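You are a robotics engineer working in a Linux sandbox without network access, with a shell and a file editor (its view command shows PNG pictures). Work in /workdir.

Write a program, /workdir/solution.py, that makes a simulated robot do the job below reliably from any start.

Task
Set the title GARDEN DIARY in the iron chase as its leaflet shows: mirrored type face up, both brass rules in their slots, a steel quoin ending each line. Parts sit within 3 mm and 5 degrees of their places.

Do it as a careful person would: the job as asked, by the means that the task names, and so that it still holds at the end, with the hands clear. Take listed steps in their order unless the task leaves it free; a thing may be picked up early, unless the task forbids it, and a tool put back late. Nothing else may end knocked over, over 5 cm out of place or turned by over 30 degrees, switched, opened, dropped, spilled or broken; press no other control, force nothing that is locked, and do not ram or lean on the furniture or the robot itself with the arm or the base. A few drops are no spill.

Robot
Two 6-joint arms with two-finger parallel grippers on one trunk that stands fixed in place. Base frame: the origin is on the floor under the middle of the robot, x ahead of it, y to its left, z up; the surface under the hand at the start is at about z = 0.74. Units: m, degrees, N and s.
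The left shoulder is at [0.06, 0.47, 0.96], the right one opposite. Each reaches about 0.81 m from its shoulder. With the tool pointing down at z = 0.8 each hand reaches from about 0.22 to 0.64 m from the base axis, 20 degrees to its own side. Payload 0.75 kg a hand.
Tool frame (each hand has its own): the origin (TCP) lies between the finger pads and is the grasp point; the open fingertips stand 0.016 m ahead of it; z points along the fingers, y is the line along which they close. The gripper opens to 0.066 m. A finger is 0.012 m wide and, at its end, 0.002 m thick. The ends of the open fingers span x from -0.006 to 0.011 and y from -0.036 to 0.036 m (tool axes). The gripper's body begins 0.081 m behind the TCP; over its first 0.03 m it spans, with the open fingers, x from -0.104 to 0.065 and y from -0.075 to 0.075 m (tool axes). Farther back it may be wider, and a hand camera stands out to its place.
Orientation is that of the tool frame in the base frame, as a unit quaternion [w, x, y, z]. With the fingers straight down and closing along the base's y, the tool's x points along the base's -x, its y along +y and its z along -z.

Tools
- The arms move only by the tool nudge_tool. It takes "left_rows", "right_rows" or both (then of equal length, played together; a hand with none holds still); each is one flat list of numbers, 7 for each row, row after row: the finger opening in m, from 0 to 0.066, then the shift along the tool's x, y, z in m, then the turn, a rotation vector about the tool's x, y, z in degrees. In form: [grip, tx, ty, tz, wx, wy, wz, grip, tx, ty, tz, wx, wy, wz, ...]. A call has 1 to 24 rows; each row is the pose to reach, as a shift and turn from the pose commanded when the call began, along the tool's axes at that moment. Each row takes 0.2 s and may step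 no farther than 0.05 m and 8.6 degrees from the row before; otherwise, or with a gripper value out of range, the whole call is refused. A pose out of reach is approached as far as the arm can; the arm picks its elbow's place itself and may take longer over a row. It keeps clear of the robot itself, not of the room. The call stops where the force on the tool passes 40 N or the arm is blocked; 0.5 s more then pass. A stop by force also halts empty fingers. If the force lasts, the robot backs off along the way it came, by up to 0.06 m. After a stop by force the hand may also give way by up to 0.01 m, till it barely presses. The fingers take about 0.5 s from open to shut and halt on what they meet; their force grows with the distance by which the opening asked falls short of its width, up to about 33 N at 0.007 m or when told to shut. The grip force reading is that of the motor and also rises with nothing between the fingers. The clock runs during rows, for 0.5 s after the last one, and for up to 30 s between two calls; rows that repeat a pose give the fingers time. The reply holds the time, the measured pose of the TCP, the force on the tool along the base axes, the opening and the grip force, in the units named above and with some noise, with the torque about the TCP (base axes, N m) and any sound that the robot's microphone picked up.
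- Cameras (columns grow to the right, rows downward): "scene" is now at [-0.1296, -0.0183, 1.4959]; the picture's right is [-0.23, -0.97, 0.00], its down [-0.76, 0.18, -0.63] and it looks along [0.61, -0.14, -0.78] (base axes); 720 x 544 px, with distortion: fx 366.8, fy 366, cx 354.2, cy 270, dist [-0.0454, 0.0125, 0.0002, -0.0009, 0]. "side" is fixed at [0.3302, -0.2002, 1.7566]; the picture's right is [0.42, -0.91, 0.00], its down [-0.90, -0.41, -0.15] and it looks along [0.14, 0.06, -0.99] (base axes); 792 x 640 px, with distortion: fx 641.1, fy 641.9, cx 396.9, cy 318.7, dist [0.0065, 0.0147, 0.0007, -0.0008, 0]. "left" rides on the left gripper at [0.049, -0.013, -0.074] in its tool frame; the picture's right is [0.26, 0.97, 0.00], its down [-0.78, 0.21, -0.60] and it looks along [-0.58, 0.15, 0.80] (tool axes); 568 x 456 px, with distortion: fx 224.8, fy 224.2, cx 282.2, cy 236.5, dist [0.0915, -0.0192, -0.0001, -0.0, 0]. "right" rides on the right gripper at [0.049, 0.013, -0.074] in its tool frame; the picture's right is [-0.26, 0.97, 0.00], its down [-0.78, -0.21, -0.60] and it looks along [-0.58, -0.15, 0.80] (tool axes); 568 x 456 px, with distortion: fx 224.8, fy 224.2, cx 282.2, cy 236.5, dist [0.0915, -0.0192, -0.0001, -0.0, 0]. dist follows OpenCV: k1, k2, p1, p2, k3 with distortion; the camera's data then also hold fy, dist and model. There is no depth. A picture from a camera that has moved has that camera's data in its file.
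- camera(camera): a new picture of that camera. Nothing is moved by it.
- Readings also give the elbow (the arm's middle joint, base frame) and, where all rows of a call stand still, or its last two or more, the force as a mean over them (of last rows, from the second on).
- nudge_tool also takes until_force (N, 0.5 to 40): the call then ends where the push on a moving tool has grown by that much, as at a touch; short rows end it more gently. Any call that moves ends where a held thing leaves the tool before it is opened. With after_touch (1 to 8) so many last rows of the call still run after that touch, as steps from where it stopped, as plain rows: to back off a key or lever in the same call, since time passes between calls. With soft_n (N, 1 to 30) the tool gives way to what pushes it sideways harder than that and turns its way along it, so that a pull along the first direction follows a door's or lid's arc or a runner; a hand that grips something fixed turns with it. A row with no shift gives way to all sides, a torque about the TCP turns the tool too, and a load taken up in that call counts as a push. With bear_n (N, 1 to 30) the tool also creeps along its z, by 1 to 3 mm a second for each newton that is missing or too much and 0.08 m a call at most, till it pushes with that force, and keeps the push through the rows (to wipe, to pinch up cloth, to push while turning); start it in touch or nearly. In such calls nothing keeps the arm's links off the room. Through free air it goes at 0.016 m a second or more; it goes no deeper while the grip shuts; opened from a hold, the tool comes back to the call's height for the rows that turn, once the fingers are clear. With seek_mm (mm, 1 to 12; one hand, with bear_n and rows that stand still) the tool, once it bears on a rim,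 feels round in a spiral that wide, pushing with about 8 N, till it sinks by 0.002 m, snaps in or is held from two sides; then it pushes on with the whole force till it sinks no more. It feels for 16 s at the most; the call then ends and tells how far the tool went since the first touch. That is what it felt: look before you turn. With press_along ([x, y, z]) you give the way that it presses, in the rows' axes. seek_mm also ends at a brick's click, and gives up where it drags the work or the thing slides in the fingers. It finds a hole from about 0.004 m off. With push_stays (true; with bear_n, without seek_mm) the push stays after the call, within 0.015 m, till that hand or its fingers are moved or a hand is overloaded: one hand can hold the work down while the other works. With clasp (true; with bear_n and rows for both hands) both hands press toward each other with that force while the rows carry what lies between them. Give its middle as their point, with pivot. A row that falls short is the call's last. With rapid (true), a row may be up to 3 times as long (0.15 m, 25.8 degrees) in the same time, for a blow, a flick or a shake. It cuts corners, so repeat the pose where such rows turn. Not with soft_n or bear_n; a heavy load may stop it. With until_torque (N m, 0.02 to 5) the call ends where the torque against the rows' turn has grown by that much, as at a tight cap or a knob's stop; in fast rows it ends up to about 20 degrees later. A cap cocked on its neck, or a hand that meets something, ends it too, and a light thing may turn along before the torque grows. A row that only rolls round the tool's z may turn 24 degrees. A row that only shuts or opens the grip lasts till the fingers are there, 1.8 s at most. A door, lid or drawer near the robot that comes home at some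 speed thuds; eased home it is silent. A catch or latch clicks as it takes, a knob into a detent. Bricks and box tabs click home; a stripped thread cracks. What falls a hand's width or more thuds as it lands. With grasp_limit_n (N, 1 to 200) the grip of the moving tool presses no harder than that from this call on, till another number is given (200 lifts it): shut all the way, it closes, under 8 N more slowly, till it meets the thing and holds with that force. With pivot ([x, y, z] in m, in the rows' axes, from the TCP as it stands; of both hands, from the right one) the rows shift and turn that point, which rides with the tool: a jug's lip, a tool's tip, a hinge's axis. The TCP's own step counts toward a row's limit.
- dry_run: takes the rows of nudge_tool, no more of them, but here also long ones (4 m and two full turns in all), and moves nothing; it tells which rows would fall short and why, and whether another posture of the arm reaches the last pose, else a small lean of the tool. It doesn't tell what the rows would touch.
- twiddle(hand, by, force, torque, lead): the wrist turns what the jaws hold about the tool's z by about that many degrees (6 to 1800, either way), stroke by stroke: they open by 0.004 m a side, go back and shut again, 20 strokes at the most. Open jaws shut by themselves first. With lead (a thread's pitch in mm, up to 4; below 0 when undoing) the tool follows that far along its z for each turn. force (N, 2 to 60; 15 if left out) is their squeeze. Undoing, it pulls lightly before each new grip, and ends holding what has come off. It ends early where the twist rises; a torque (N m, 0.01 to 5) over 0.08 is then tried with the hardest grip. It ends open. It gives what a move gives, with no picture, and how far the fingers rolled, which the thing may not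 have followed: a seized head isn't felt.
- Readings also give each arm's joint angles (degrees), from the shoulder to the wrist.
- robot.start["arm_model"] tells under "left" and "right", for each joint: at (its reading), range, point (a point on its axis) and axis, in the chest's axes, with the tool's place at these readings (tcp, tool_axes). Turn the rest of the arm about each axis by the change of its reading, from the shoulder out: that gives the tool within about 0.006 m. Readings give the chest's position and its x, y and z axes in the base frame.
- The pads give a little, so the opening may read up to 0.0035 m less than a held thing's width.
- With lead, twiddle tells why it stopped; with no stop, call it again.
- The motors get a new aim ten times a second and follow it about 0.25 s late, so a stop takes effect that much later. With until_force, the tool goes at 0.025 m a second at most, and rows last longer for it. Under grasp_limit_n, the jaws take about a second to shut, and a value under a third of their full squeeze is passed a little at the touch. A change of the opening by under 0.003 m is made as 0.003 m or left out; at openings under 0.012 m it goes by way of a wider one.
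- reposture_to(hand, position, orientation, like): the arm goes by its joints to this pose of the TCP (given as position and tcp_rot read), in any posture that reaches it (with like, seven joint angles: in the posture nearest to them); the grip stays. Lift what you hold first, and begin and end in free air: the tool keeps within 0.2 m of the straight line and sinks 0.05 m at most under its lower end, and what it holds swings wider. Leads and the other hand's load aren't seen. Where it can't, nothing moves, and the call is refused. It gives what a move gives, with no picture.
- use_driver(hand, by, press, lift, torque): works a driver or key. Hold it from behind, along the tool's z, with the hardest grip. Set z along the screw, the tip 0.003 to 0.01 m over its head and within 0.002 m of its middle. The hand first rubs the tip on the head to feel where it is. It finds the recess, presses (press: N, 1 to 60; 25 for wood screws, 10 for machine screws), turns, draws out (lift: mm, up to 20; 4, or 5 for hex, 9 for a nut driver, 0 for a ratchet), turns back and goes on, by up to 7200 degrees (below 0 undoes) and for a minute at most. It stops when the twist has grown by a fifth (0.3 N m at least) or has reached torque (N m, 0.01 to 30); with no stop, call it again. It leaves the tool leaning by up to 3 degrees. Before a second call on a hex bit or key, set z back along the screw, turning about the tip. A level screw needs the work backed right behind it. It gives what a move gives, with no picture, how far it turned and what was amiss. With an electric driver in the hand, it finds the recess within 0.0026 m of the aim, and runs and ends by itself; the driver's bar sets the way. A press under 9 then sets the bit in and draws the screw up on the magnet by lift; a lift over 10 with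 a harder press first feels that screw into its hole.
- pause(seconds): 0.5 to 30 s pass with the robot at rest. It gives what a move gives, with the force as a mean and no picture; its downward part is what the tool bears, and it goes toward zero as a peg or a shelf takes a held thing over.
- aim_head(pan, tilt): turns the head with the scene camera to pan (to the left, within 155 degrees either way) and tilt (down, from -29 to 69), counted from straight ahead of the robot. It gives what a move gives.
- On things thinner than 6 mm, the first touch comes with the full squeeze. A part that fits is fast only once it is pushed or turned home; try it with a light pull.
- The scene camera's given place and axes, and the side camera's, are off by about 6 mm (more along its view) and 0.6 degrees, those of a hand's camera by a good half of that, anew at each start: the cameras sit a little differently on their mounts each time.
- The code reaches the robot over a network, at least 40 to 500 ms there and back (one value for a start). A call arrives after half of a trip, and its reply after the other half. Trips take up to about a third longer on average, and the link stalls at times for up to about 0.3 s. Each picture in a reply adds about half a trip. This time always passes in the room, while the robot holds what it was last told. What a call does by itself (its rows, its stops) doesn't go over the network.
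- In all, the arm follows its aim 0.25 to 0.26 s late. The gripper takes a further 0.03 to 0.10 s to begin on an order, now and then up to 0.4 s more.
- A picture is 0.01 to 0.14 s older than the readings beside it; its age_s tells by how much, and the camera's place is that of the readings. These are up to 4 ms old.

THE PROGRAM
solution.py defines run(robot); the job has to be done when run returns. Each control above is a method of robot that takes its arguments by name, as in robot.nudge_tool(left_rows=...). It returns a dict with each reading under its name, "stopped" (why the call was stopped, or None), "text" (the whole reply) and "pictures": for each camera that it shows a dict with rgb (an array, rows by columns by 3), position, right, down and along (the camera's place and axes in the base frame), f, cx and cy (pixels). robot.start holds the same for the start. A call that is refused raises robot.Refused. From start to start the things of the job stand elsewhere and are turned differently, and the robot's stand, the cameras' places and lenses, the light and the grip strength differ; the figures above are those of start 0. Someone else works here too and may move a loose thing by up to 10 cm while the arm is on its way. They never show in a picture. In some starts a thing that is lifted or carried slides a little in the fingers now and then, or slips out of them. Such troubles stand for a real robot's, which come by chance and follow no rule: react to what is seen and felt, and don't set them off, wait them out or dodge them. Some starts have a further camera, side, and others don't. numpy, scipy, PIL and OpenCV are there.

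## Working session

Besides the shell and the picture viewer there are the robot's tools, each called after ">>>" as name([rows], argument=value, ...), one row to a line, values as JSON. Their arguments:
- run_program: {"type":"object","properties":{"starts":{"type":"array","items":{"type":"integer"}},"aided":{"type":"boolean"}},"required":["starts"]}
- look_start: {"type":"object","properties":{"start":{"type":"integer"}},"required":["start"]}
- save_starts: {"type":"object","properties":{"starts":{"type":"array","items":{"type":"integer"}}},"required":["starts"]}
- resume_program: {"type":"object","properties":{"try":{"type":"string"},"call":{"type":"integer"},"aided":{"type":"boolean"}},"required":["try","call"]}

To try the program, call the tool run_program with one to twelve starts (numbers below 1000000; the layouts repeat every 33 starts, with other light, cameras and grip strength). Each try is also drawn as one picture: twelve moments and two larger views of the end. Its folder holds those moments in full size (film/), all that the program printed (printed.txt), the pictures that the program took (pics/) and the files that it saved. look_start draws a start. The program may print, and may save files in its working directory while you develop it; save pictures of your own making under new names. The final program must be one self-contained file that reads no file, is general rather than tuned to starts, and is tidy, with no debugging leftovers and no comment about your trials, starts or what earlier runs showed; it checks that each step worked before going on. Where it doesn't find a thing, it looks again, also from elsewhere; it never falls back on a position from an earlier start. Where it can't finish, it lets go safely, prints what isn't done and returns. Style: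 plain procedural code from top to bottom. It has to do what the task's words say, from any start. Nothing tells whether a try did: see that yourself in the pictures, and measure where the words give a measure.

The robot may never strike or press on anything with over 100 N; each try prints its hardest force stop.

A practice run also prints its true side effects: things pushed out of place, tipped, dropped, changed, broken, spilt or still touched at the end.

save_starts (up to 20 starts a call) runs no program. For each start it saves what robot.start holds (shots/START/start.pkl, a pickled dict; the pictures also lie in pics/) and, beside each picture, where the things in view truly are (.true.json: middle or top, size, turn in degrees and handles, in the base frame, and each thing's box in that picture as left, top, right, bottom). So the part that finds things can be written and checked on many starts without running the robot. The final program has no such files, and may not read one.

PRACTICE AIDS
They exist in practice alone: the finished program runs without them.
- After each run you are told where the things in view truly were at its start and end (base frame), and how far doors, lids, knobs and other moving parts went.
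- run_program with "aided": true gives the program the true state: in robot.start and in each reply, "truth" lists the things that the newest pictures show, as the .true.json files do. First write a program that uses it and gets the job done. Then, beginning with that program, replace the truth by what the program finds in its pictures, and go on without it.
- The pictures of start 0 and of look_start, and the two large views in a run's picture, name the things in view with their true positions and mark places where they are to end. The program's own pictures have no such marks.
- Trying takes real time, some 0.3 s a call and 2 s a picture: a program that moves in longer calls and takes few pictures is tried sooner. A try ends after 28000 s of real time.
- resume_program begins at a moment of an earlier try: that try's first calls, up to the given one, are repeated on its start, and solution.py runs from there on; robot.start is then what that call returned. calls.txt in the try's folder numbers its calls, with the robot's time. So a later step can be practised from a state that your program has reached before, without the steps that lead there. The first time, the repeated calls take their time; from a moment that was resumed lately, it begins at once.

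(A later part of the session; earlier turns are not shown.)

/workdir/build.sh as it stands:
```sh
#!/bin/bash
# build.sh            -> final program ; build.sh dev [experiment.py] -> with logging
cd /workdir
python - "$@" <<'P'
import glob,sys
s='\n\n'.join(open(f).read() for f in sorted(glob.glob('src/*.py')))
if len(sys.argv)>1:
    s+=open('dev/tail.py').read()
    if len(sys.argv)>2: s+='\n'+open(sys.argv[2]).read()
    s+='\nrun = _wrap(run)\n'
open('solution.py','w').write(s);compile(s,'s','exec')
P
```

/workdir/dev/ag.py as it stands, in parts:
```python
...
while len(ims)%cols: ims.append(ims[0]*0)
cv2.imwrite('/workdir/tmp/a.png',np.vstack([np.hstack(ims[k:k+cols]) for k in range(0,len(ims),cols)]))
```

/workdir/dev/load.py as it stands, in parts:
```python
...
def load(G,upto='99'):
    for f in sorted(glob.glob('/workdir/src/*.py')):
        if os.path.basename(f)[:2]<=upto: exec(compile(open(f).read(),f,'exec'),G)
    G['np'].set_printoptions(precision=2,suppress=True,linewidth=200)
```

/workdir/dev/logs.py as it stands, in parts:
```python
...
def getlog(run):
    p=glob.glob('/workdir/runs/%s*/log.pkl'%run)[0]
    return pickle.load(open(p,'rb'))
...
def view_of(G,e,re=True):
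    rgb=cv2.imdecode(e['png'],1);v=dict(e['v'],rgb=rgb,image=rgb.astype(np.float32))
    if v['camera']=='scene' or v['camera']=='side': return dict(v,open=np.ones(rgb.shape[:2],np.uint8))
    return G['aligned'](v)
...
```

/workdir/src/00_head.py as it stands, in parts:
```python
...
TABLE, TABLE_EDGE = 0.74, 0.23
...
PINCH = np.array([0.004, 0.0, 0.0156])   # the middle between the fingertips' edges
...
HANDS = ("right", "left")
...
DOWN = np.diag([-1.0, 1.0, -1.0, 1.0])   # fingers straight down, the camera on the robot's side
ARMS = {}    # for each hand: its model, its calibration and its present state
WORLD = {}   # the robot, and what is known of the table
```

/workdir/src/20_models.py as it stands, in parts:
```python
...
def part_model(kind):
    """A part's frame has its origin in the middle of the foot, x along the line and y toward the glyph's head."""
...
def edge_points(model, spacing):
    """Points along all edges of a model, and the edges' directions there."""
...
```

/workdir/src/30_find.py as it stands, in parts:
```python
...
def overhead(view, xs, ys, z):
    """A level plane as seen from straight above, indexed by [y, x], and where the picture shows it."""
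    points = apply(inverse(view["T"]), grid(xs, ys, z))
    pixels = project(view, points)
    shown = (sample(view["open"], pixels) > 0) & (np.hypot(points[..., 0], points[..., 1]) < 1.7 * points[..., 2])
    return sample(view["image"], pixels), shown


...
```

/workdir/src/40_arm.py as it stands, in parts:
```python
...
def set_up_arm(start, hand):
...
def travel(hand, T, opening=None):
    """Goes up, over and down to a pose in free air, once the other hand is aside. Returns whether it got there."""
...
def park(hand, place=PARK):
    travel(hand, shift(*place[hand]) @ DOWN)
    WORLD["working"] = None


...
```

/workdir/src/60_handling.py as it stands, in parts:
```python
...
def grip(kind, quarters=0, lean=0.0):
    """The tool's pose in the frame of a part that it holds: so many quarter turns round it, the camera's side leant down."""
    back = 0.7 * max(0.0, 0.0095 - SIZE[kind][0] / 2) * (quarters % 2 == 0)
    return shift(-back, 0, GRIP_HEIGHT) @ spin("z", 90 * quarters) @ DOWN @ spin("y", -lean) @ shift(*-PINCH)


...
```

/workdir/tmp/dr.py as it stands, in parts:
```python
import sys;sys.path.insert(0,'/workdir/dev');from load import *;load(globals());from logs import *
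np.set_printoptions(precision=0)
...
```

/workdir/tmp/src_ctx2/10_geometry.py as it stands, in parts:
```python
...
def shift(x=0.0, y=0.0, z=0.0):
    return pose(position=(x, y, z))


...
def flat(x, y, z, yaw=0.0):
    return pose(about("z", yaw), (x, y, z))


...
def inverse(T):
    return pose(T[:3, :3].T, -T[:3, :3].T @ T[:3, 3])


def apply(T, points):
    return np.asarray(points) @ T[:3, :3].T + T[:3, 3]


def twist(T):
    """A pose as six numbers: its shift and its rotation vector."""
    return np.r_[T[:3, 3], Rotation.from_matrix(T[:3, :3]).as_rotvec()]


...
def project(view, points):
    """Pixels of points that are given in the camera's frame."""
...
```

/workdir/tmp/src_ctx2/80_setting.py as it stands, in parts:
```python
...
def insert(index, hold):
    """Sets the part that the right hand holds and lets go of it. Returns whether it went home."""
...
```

```bash
cd /workdir && export OPENBLAS_NUM_THREADS=1 && python dev/tr.py 021_start150 0 280 | grep -n "set_part 10"; python dev/tr.py 021_start150 235 275 m | awk '/set_part 10/{p=1} p' | cut -c1-140 | head -40;  python dev/tr.py 021_start164 428 470 | grep -v "search"| cut -c1-140 | head -24
```

```text
280:247 > set_part 10
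247 > set_part 10
247 > fetch R
247 > search R 1
247 < search None
247 > pick left R(649.6,65.9,744.0|-101.0 ln0.0) ln45
248   mv r 5 [ 356 -380  864] err [0.3 1.3 0.7] [-0.1 -0.2  0.5] gap 40.9
249   mv l 5 [650  66 792] err [-0.1  0.9 -3.9] [0.2 0.3 0.2] gap 43.9
250 VIEW left
251   mv l 1 [648  67 784] err [0.4 0.1 1.9] [-0.3  0.1  0.2] gap 43.9
252   mv l 7 [648  67 760] err [ 0.1 -0.2 -0.6] [ 0.1 -0.1  0.1] gap 43.9
252 < settle True
253   mv l 0 [649  66 760] err [0. 0. 0.] [0. 0. 0.] gap 19.1
253 < pick (-0.0,-8.1,26.5|90.0 ln135.0)
253 > put_down left R
254   mv l 5 [290 -15 783] err [ 0.8  1.6 23.7] [-0.1 -0.2  0.3] gap 19.1
254 < put_down False
254 > search R 1
255   mv l 5 [336 300 904] err [-1.3 -2.9  0.1] [-1.3  0.2 -0.2] gap 19.1
256   mv r 5 [303  13 879] err [-0.4  0.4  0.4] [-0.3  0.3 -0.1] gap 65.7
257 VIEW right
258   mv r 5 [257   7 879] err [ 2.9 -0.8 -0.5] [ 0.  -0.5 -0.2] gap 65.7
259 VIEW right
261   mv r 5 [309 -34 879] err [-0.3  0.3 -0.2] [ 0.3  0.2 -0.3] gap 65.7
262 VIEW right
263   mv r 5 [ 356 -380  864] err [ 0.9  0.  -0. ] [-0.1 -0.3  0.3] gap 65.7
264   mv l 5 [281 -27 871] err [ 1.3 -0.7 -1.8] [ 0.4 -0.2 -0.2] gap 66.0
265 VIEW left
266   mv l 5 [395  -6 875] err [ 3.9  2.7 -1.1] [0.2 0.1 0.2] gap 66.0
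267 VIEW left
268   mv l 5 [336 300 904] err [-1.9 -1.  -0. ] [-0.4 -0.4  0.1] gap 66.0
269   mv r 5 [ 283 -126  879] err [-2.5 -0.1  0.1] [ 0.3  0.3 -0. ] gap 65.7
270 VIEW right
271   mv r 5 [ 356 -380  864] err [ 2.3 -0.   1.4] [ 0.  -0.3 -0.2] gap 65.7
272   mv l 5 [285 127 871] err [-1.4  1.4 -0.6] [ 0.3  0.  -0. ] gap 66.0
273 VIEW left
274   mv l 5 [336 300 904] err [-1.9 -2.1  0.3] [-0.4  0.1  0.3] gap 66.0
275   mv r 5 [ 407 -132  879] err [-1.6  0.9 -1.2] [0.  0.2 0.1] gap 65.7
429 VIEW right
429 < chase True (398.9,-150.2,739.3|12.9 ln0.5)
429 < check_seat False
429 < set_part None
429 > set_part 15
429 > fetch quoin
429 > pick right quoin(521.3,-320.5,744.0|-96.9 ln0.0) ln0 plain
432 VIEW right
434 < settle True
435 < pick (4.1,0.0,28.4|0.0 ln179.9)
435 < fetch (4.1,0.0,28.4|0.0 ln179.9)
435 > insert 15 (4.1,0.0,28.4|0.0 ln179.9)
438 VIEW right
438 < held [ 0.7  0.  -0.1  0.   0.2  0. ]
438 < chase True (399.5,-150.8,740.5|13.2 ln0.1)
439 < settle True
442 < insert True
443 VIEW right
443 < chase True (399.4,-151.2,740.2|13.2 ln0.1)
443 < check_seat True
443 < set_part None
443 > set_part 16
443 > fetch quoin
443 > pick left quoin(526.7,11.4,744.0|-91.2 ln0.0) ln30
```

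```bash
cd /workdir && export OPENBLAS_NUM_THREADS=1 && python - <<'P'
import sys;sys.path.insert(0,'/workdir/dev');from load import *;load(globals());from logs import *
ims=[]
for run in ('021_start150','021_start140','021_start154','021_start135','021_start164','021_start157'):
    L=getlog(run);v=view_of(globals(),[e for e in L['log'] if e['k']=='view'][0])
    xs,ys=np.arange(0.0,1.0,0.0025),np.arange(-0.9,0.5,0.0025)
    im=overhead(v,xs,ys,TABLE)[0].astype(np.uint8).transpose(1,0,2)[::-1,::-1,::-1].copy()
    for x in np.arange(0,1,.2): cv2.line(im,(0,int((1-x)/.0025)),(12,int((1-x)/.0025)),(0,255,0));cv2.putText(im,'%.1f'%x,(14,int((1-x)/.0025)),0,.4,(0,255,0))
    for y in np.arange(-.8,.5,.2): c=int((.5-y)/.0025);cv2.line(im,(c,0),(c,400),(0,200,0));cv2.putText(im,'%.1f'%y,(c,12),0,.4,(0,255,0))
    cv2.putText(im,run,(5,390),0,.5,(0,255,255));ims.append(im)
cv2.imwrite('tmp/a.png',np.vstack([np.hstack(ims[:3]),np.hstack(ims[3:])]))
P
```

```text
(no output)
```

View /workdir/tmp/a.png

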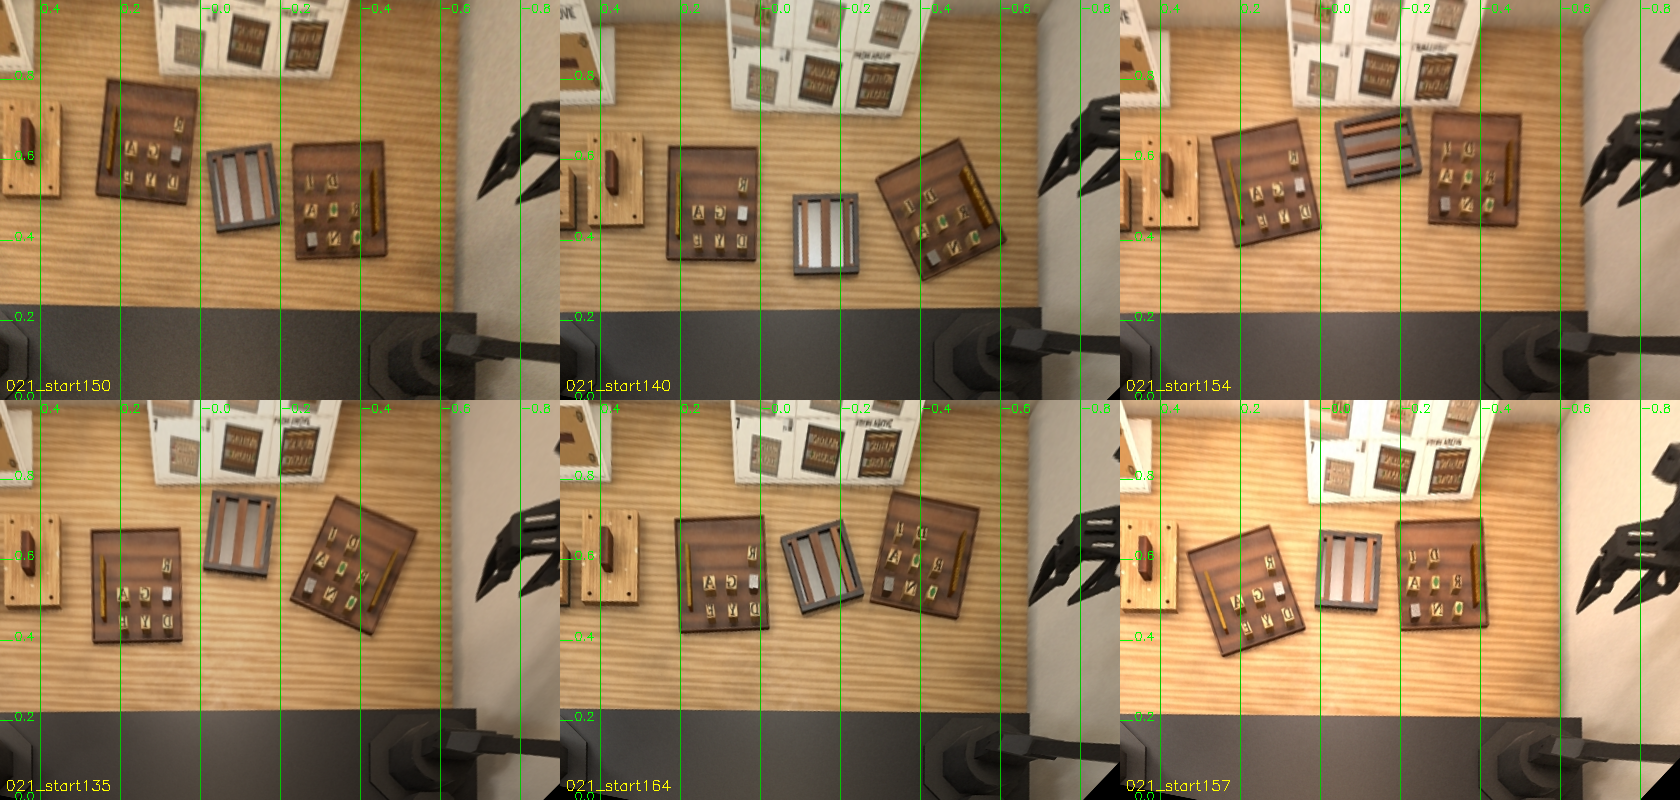

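```bash
cd /workdir && export OPENBLAS_NUM_THREADS=1 && python - <<'P'
import sys;sys.path.insert(0,'/workdir/dev');from load import *;load(globals());from logs import *
import re
for run in sorted(glob.glob('runs/02[01]*')):
    L=getlog(run[5:]);M={e['n']:e for e in L['log'] if e['k']=='move'}
    for e in L['log']:
        if e['k']=='call' and 'short by' in e['text']:
            m=M.get(e['n']);t=m['targets'][-1] if m and m['targets'] else None
            print(run[5:],e['n'],re.findall(r'[^\n]*short by[^\n]*',e['text'])[0][:260],'' if t is None else (apply(t,PINCH),apply(t,(0,0,-.2)),np.degrees(m['goal']).round()))
P
python dev/tr.py 021_start164 443 470 mf | grep -v "search"| cut -c1-140 | head -30
```

```text
021_start140 341 right hand out of reach, approached as far as the arm can: row 6 (row 6: joint 6 at its end (1 is at the shoulder); short by 0.003 m and 1.0 degrees) (array([ 0.43, -0.25,  0.84]), array([ 0.43, -0.33,  1.04]), array([  22.,   20.,  108.,   27.,   47., -178.]))
021_start150 254 left hand out of reach, approached as far as the arm can: row 16 (row 16: the arm would meet the robot's body; short by 0.022 m and 1.0 degrees) (array([ 0.29, -0.01,  0.78]), array([ 0.14, -0.01,  0.94]), array([ 81.,  46.,  82., -54.,  58., 117.]))
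021_start164 453 left hand out of reach, approached as far as the arm can: row 7 (row 7: joint 2 at its end (1 is at the shoulder); short by 0.016 m and 4.0 degrees) (array([ 0.29, -0.03,  0.78]), array([0.19, 0.03, 0.97]), array([  72.,   39.,   91.,  -35.,   36., -108.]))
021_start164 454 left hand out of reach, approached as far as the arm can: row 10 (row 10: joint 2 at its end (1 is at the shoulder); short by 0.02 m and 4.0 degrees) (array([0.5 , 0.04, 0.88]), array([0.45, 0.09, 1.09]), array([43., 44., 56.,  4., 62., -1.]))
021_start164 458 left hand out of reach, approached as far as the arm can: row 2 (row 2: joint 2 at its end (1 is at the shoulder); short by 0.034 m and 7.0 degrees) (array([0.49, 0.02, 0.79]), array([0.45, 0.03, 1.  ]), array([  47.,   61.,   38.,   -2.,   74., -149.]))
021_start164 459 left hand out of reach, approached as far as the arm can: row 5 (row 5: joint 2 at its end (1 is at the shoulder); short by 0.01 m and 2.0 degrees) (array([0.49, 0.02, 0.79]), array([0.45, 0.03, 1.  ]), array([  47.,   61.,   38.,   -2.,   74., -149.]))
021_start164 460 left hand out of reach, approached as far as the arm can: row 4 (row 4: joint 2 at its end (1 is at the shoulder); short by 0.01 m and 3.0 degrees) (array([0.49, 0.02, 0.79]), array([0.45, 0.03, 1.  ]), array([  47.,   61.,   38.,   -2.,   74., -149.]))
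021_start164 461 left hand out of reach, approached as far as the arm can: row 4 (row 4: joint 2 at its end (1 is at the shoulder); short by 0.034 m and 8.0 degrees) (array([0.49, 0.02, 0.79]), array([0.45, 0.03, 1.  ]), array([  47.,   61.,   38.,   -2.,   74., -149.]))
021_start164 462 left hand out of reach, approached as far as the arm can: row 4 (row 4: joint 2, 5 at its end (1 is at the shoulder); short by 0.022 m and 6.0 degrees) (array([0.49, 0.02, 0.79]), array([0.45, 0.03, 1.  ]), array([  47.,   61.,   38.,   -2.,   74., -149.]))
021_start164 463 left hand out of reach, approached as far as the arm can: row 3 (row 3: joint 2, 5 at its end (1 is at the shoulder); short by 0.009 m and 3.0 degrees) (array([0.49, 0.02, 0.79]), array([0.45, 0.03, 1.  ]), array([  47.,   61.,   38.,   -2.,   74., -149.]))
021_start164 464 left hand out of reach, approached as far as the arm can: row 3 (row 3: joint 2, 5 at its end (1 is at the shoulder); short by 0.023 m and 8.0 degrees) (array([0.49, 0.02, 0.79]), array([0.45, 0.03, 1.  ]), array([  47.,   61.,   38.,   -2.,   74., -149.]))
021_start164 465 left hand out of reach, approached as far as the arm can: row 3 (row 3: joint 2, 5 at its end (1 is at the shoulder); short by 0.017 m and 6.0 degrees) (array([0.49, 0.02, 0.79]), array([0.45, 0.03, 1.  ]), array([  47.,   61.,   38.,   -2.,   74., -149.]))
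021_start164 466 left hand out of reach, approached as far as the arm can: row 3 (row 3: joint 2, 5 at its end (1 is at the shoulder); short by 0.014 m and 6.0 degrees) (array([0.49, 0.02, 0.79]), array([0.45, 0.03, 1.  ]), array([  47.,   61.,   38.,   -2.,   74., -149.]))
443 VIEW right
    fit chase 0.69 249 [-0.2 -0.3 -0.4  0.1 -0.1 -0.1]
443 < chase True (399.4,-151.2,740.2|13.2 ln0.1)
    fit 22x32 0.91 113 [ 0.2  0.3  0.6 -0.7 -1.   0.1]
443 < check_seat True
443 < set_part None
443 > set_part 16
443 > fetch quoin
443 > pick left quoin(526.7,11.4,744.0|-91.2 ln0.0) ln30
444   mv r 5 [ 356 -380  864] err [-1.1  0.8  1.2] [-0.1  0.1 -0.2] gap 41.4
446   mv l 5 [527  11 792] err [-0.6 -1.  -0.2] [ 0.1  0.1 -0.3] gap 49.7
447 VIEW left
    fit 22x32 0.96 82 [-0.7  0.4  1.5  0.1 -0.  -0.9]
    fit leaf 0.00 0 [0. 0. 0. 0. 0. 0.]
    fit leaf 0.00 0 [0. 0. 0. 0. 0. 0.]
448   mv l 1 [526  11 783] err [ 1.3 -0.3  0.4] [-0.  -0.3 -0.2] gap 49.7
449   mv l 7 [526  11 759] err [ 1.5 -3.   3.1] [-0.4 -0.7 -0.1] gap 49.7
450   mv l 7 [526  11 759] err [ 1.1  2.1 -1.3] [ 0.   0.2 -0. ] gap 49.7
451   mv l 7 [526  11 759] err [-0.4 -1.2  1. ] [-0.  -0.2 -0.2] gap 49.7
451 < settle True
452   mv l 0 [526   9 760] err [0. 0. 0.] [0. 0. 0.] gap 31.3
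452 < pick (-10.0,0.0,25.7|180.0 ln150.0)
452 > put_down left quoin
453   mv l 5 [291 -31 784] err [202.4  46.4   1.8] [ -0.1   4.3 -80.3] gap 31.3
453 < put_down False
454   mv l 5 [500  41 882] err [-37.2   2.2 -91.5] [ 1.5 55.7 78.5] gap 66.1
455   mv l 5 [498  70 874] err [-0.9 -2.5  7.4] [-0.4 -0.8 -0.2] gap 66.1
456 VIEW left
    fit 22x32 1.00 107 [-1.  -0.  -0.2 -0.1 -0.1  4. ]
    fit leaf 0.12 16 [ 3.7  0.   0.3 -0.   0.  -8.1]
```

```bash
cd /workdir && export OPENBLAS_NUM_THREADS=1
python dev/tr.py 021_start164 429 429 f | head -5;python dev/tr.py 021_start140 342 343 f | head -5; python - <<'P'
import sys;sys.path.insert(0,'/workdir/dev');from load import *;load(globals());from logs import *
ims=[]
for run,n in (('021_start164',429),('021_start164',400),('021_start140',None)):
    L=getlog(run)['log']
    if n is None: n=[e['n'] for e in L if e['k']=='out' and e['name']=='check_seat' and not e['r']][0];print(n,[(e['what'],e['share'],e['count'],twist(inverse(e['guess'])@e['T'])*1000) for e in L if e['k']=='fit' and e['n']==n])
    V=[e for e in L if e['k']=='view' and e['n']==n][0];im=cv2.imdecode(V['png'],1)[:,:,::-1].copy()
    im=cv2.resize(im,None,fx=2,fy=2,interpolation=cv2.INTER_CUBIC)
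    for e in L:
        if e['k']=='fit' and e['n']==n and e['what']=='150x8':
            for p in project(V['v'],apply(e['T'],edge_points(part_model('rule'),0.006)[0])): cv2.circle(im,tuple(int(2*c+.5) for c in p),1,(255,255,0),-1)
    ims.append(im[:620,280:850])
cv2.imwrite('tmp/a.png',np.hstack(ims))
P
cat > tmp/exp22.py <<'P'
def run(robot):
    WORLD.update(robot=robot, working=None, trays={}, loose=[], set={})
    for hand in HANDS: set_up_arm(robot.start, hand)
    park('left')
    import re
    def dry(hand,T):
        arm=ARMS[hand];rows=[]
        for U in (shift(z=0.12)@T,T): rows+=[0.05,*twist(inverse(arm['aim'])@U)*np.repeat([1,180/np.pi],3)]
        t=robot.dry_run(**{hand+'_rows':[float(v) for v in rows]})['text']
        m=re.findall(r'short by ([0-9.]+)',t);return ('B' if 'body' in t else 'x')+m[-1] if m else 'ok'
    travel('right',shift(0.3,-0.05,0.88)@DOWN)
    for yaw in (0,90,-90):
        print('right yaw',yaw,[(x,dry('right',flat(x,0,TABLE,yaw)@grip('E'))) for x in (0.19,0.21,0.23,0.25)])
    park('right');travel('left',shift(0.3,0.05,0.88)@DOWN)
    for lean in (30,45):
        for yaw in (0,-60,-90):
            print('left lean',lean,'yaw',yaw,[(x,dry('left',flat(x,0,TABLE,yaw)@grip('E',0,lean))) for x in (0.24,0.26,0.28,0.3,0.33,0.36)])
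    print(robot.dry_run(left_rows=[0.05,0,0,0.01,0,0,0])['text'][:400])
P
./build.sh dev tmp/exp22.py
```

```text
429 VIEW right
    fit chase 0.67 274 [ 0.3  0.7 -1.6 -0.4 -0.2 -0.2]
429 < chase True (398.9,-150.2,739.3|12.9 ln0.5)
    fit 150x8 0.79 158 [ 2.5 -0.2  3.3  0.  -3.3 -0. ]
429 < check_seat False
342 VIEW right
    fit chase 0.62 344 [-0.6  0.6 -1.4 -0.5  0.2  0.1]
342 < chase True (403.2,-154.8,744.6|179.5 ln0.5)
    fit 150x8 0.70 140 [ 0.4 -0.4 -1.2  0.1 -1.  -0.1]
342 < check_seat True
387 [('chase', np.float64(0.6728624535315985), 181, array([ -2.24,   1.36,  -1.61, -22.14,   0.26,  14.14])), ('150x8', np.float64(0.7461928934010152), 147, array([  0.28,   0.71,   3.73,  -1.39, -76.  ,   2.16]))]
```

View /workdir/tmp/a.png

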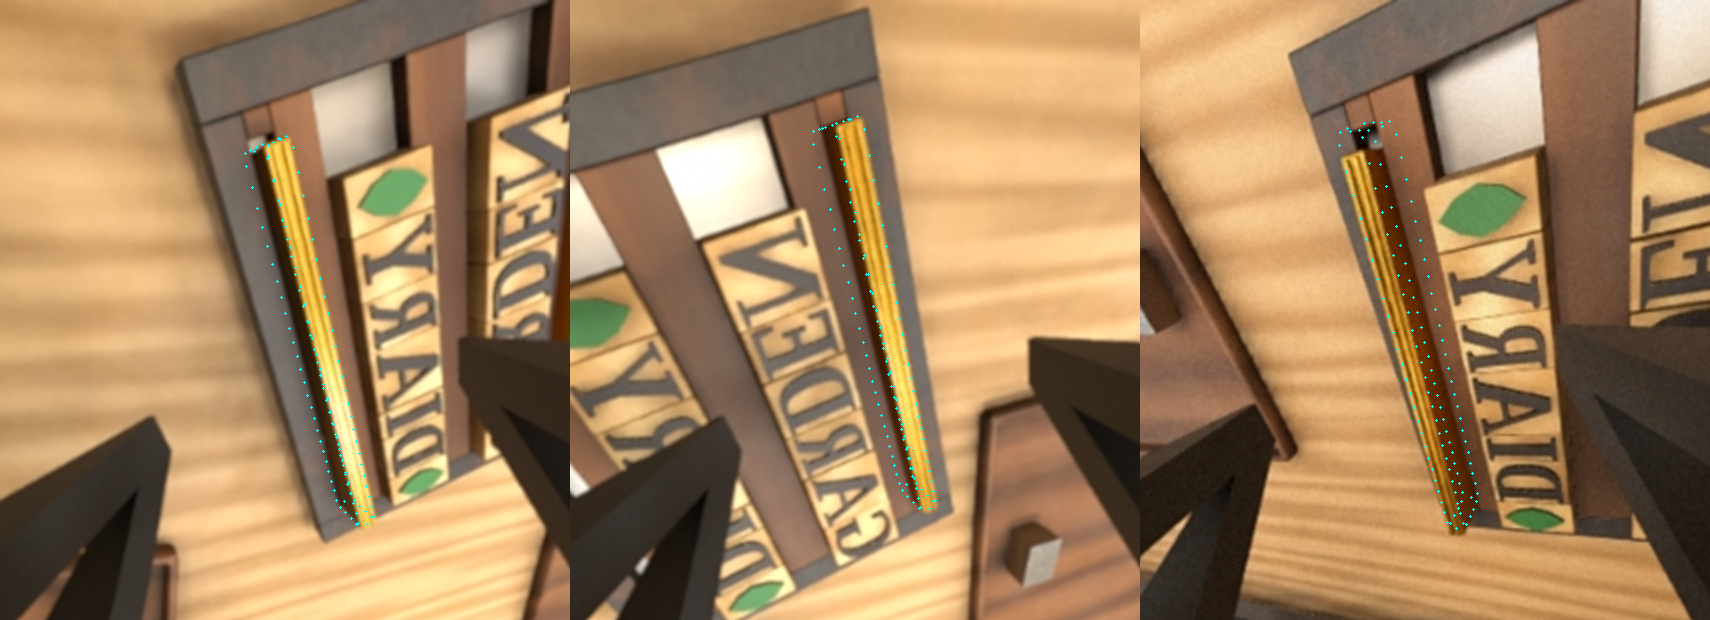

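>>> run_program(starts=[150])

```text
start 150: the program ran to its end; ended at 28 s after 53 calls; force stops 0; side effects: none; picture: runs/022_start150/film.png
truly, at the start (base frame, m): iron chase middle [0.507, -0.101, 0.748], turned 9.0 degrees; letter g type middle [0.579, 0.118, 0.756], turned -100.0 degrees; letter a type middle [0.445, -0.262, 0.756], turned -93.0 degrees; letter r type middle [0.642, 0.058, 0.756], turned -102.0 degrees; letter d type middle [0.516, -0.312, 0.756], turned -81.0 degrees; letter e type middle [0.517, 0.178, 0.756], turned -91.0 degrees; letter n type middle [0.38, -0.319, 0.756], turned -88.0 degrees; leaf ornament middle [0.383, -0.373, 0.756], turned -93.0 degrees; letter d type middle [0.507, 0.07, 0.756], turned -95.0 degrees; letter i type middle [0.513, -0.258, 0.756], turned -83.0 degrees; letter a type middle [0.584, 0.172, 0.756], turned -94.0 degrees; letter r type middle [0.451, -0.369, 0.756], turned -89.0 degrees; letter y type middle [0.512, 0.124, 0.756], turned -95.0 degrees; leaf ornament middle [0.448, -0.315, 0.756], turned -89.0 degrees; brass rule middle [0.476, -0.418, 0.756], turned 3.0 degrees; steel quoin middle [0.575, 0.064, 0.755], turned -99.0 degrees
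truly, at the end (base frame, m): iron chase middle [0.507, -0.101, 0.748], turned 9.0 degrees; letter g type middle [0.579, 0.118, 0.756], turned -100.0 degrees; letter a type middle [0.445, -0.262, 0.756], turned -93.0 degrees; letter r type middle [0.642, 0.058, 0.756], turned -102.0 degrees; letter d type middle [0.516, -0.312, 0.756], turned -81.0 degrees; letter e type middle [0.517, 0.178, 0.756], turned -91.0 degrees; letter n type middle [0.38, -0.319, 0.756], turned -88.0 degrees; leaf ornament middle [0.383, -0.373, 0.756], turned -93.0 degrees; letter d type middle [0.507, 0.07, 0.756], turned -95.0 degrees; letter i type middle [0.513, -0.258, 0.756], turned -83.0 degrees; letter a type middle [0.584, 0.172, 0.756], turned -94.0 degrees; letter r type middle [0.451, -0.369, 0.756], turned -89.0 degrees; letter y type middle [0.512, 0.124, 0.756], turned -95.0 degrees; leaf ornament middle [0.448, -0.315, 0.756], turned -89.0 degrees; brass rule middle [0.476, -0.418, 0.756], turned 3.0 degrees; steel quoin middle [0.575, 0.064, 0.755], turned -99.0 degrees
right yaw 0 [(0.19, 'B0.03'), (0.21, 'ok'), (0.23, 'ok'), (0.25, 'ok')]
right yaw 90 [(0.19, 'B0.081'), (0.21, 'B0.079'), (0.23, 'B0.032'), (0.25, 'ok')]
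right yaw -90 [(0.19, 'B0.081'), (0.21, 'B0.078'), (0.23, 'B0.031'), (0.25, 'ok')]
left lean 30 yaw 0 [(0.24, 'B0.035'), (0.26, 'B0.034'), (0.28, 'ok'), (0.3, 'ok'), (0.33, 'ok'), (0.36, 'ok')]
left lean 30 yaw -60 [(0.24, 'B0.047'), (0.26, 'B0.011'), (0.28, 'ok'), (0.3, 'ok'), (0.33, 'ok'), (0.36, 'ok')]
left lean 30 yaw -90 [(0.24, 'B0.011'), (0.26, 'ok'), (0.28, 'ok'), (0.3, 'ok'), (0.33, 'ok'), (0.36, 'ok')]
left lean 45 yaw 0 [(0.24, 'B0.059'), (0.26, 'B0.059'), (0.28, 'B0.056'), (0.3, 'ok'), (0.33, 'ok'), (0.36, 'ok')]
left lean 45 yaw -60 [(0.24, 'B0.06'), (0.26, 'B0.034'), (0.28, 'B0.014'), (0.3, 'ok'), (0.33, 'ok'), (0.36, 'ok')]
left lean 45 yaw -90 [(0.24, 'B0.028'), (0.26, 'ok'), (0.28, 'ok'), (0.3, 'ok'), (0.33, 'ok'), (0.36, 'ok')]
every row is in reach
calls 53 pics 0 real 14 cpu 0
```

```bash
cd /workdir && wc -l src/*.py && cat build.sh
```

```text
   78 src/00_head.py
   90 src/10_geometry.py
  186 src/20_models.py
   90 src/30_find.py
  275 src/40_arm.py
  177 src/50_survey.py
  134 src/60_handling.py
  124 src/70_chase.py
   93 src/80_setting.py
   77 src/90_run.py
 1324 total
#!/bin/bash
# build.sh            -> final program ; build.sh dev [experiment.py] -> with logging
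cd /workdir
python - "$@" <<'P'
import glob,sys
s='\n\n'.join(open(f).read() for f in sorted(glob.glob('src/*.py')))
if len(sys.argv)>1:
    s+=open('dev/tail.py').read()
    if len(sys.argv)>2: s+='\n'+open(sys.argv[2]).read()
    s+='\nrun = _wrap(run)\n'
open('solution.py','w').write(s);compile(s,'s','exec')
P
```

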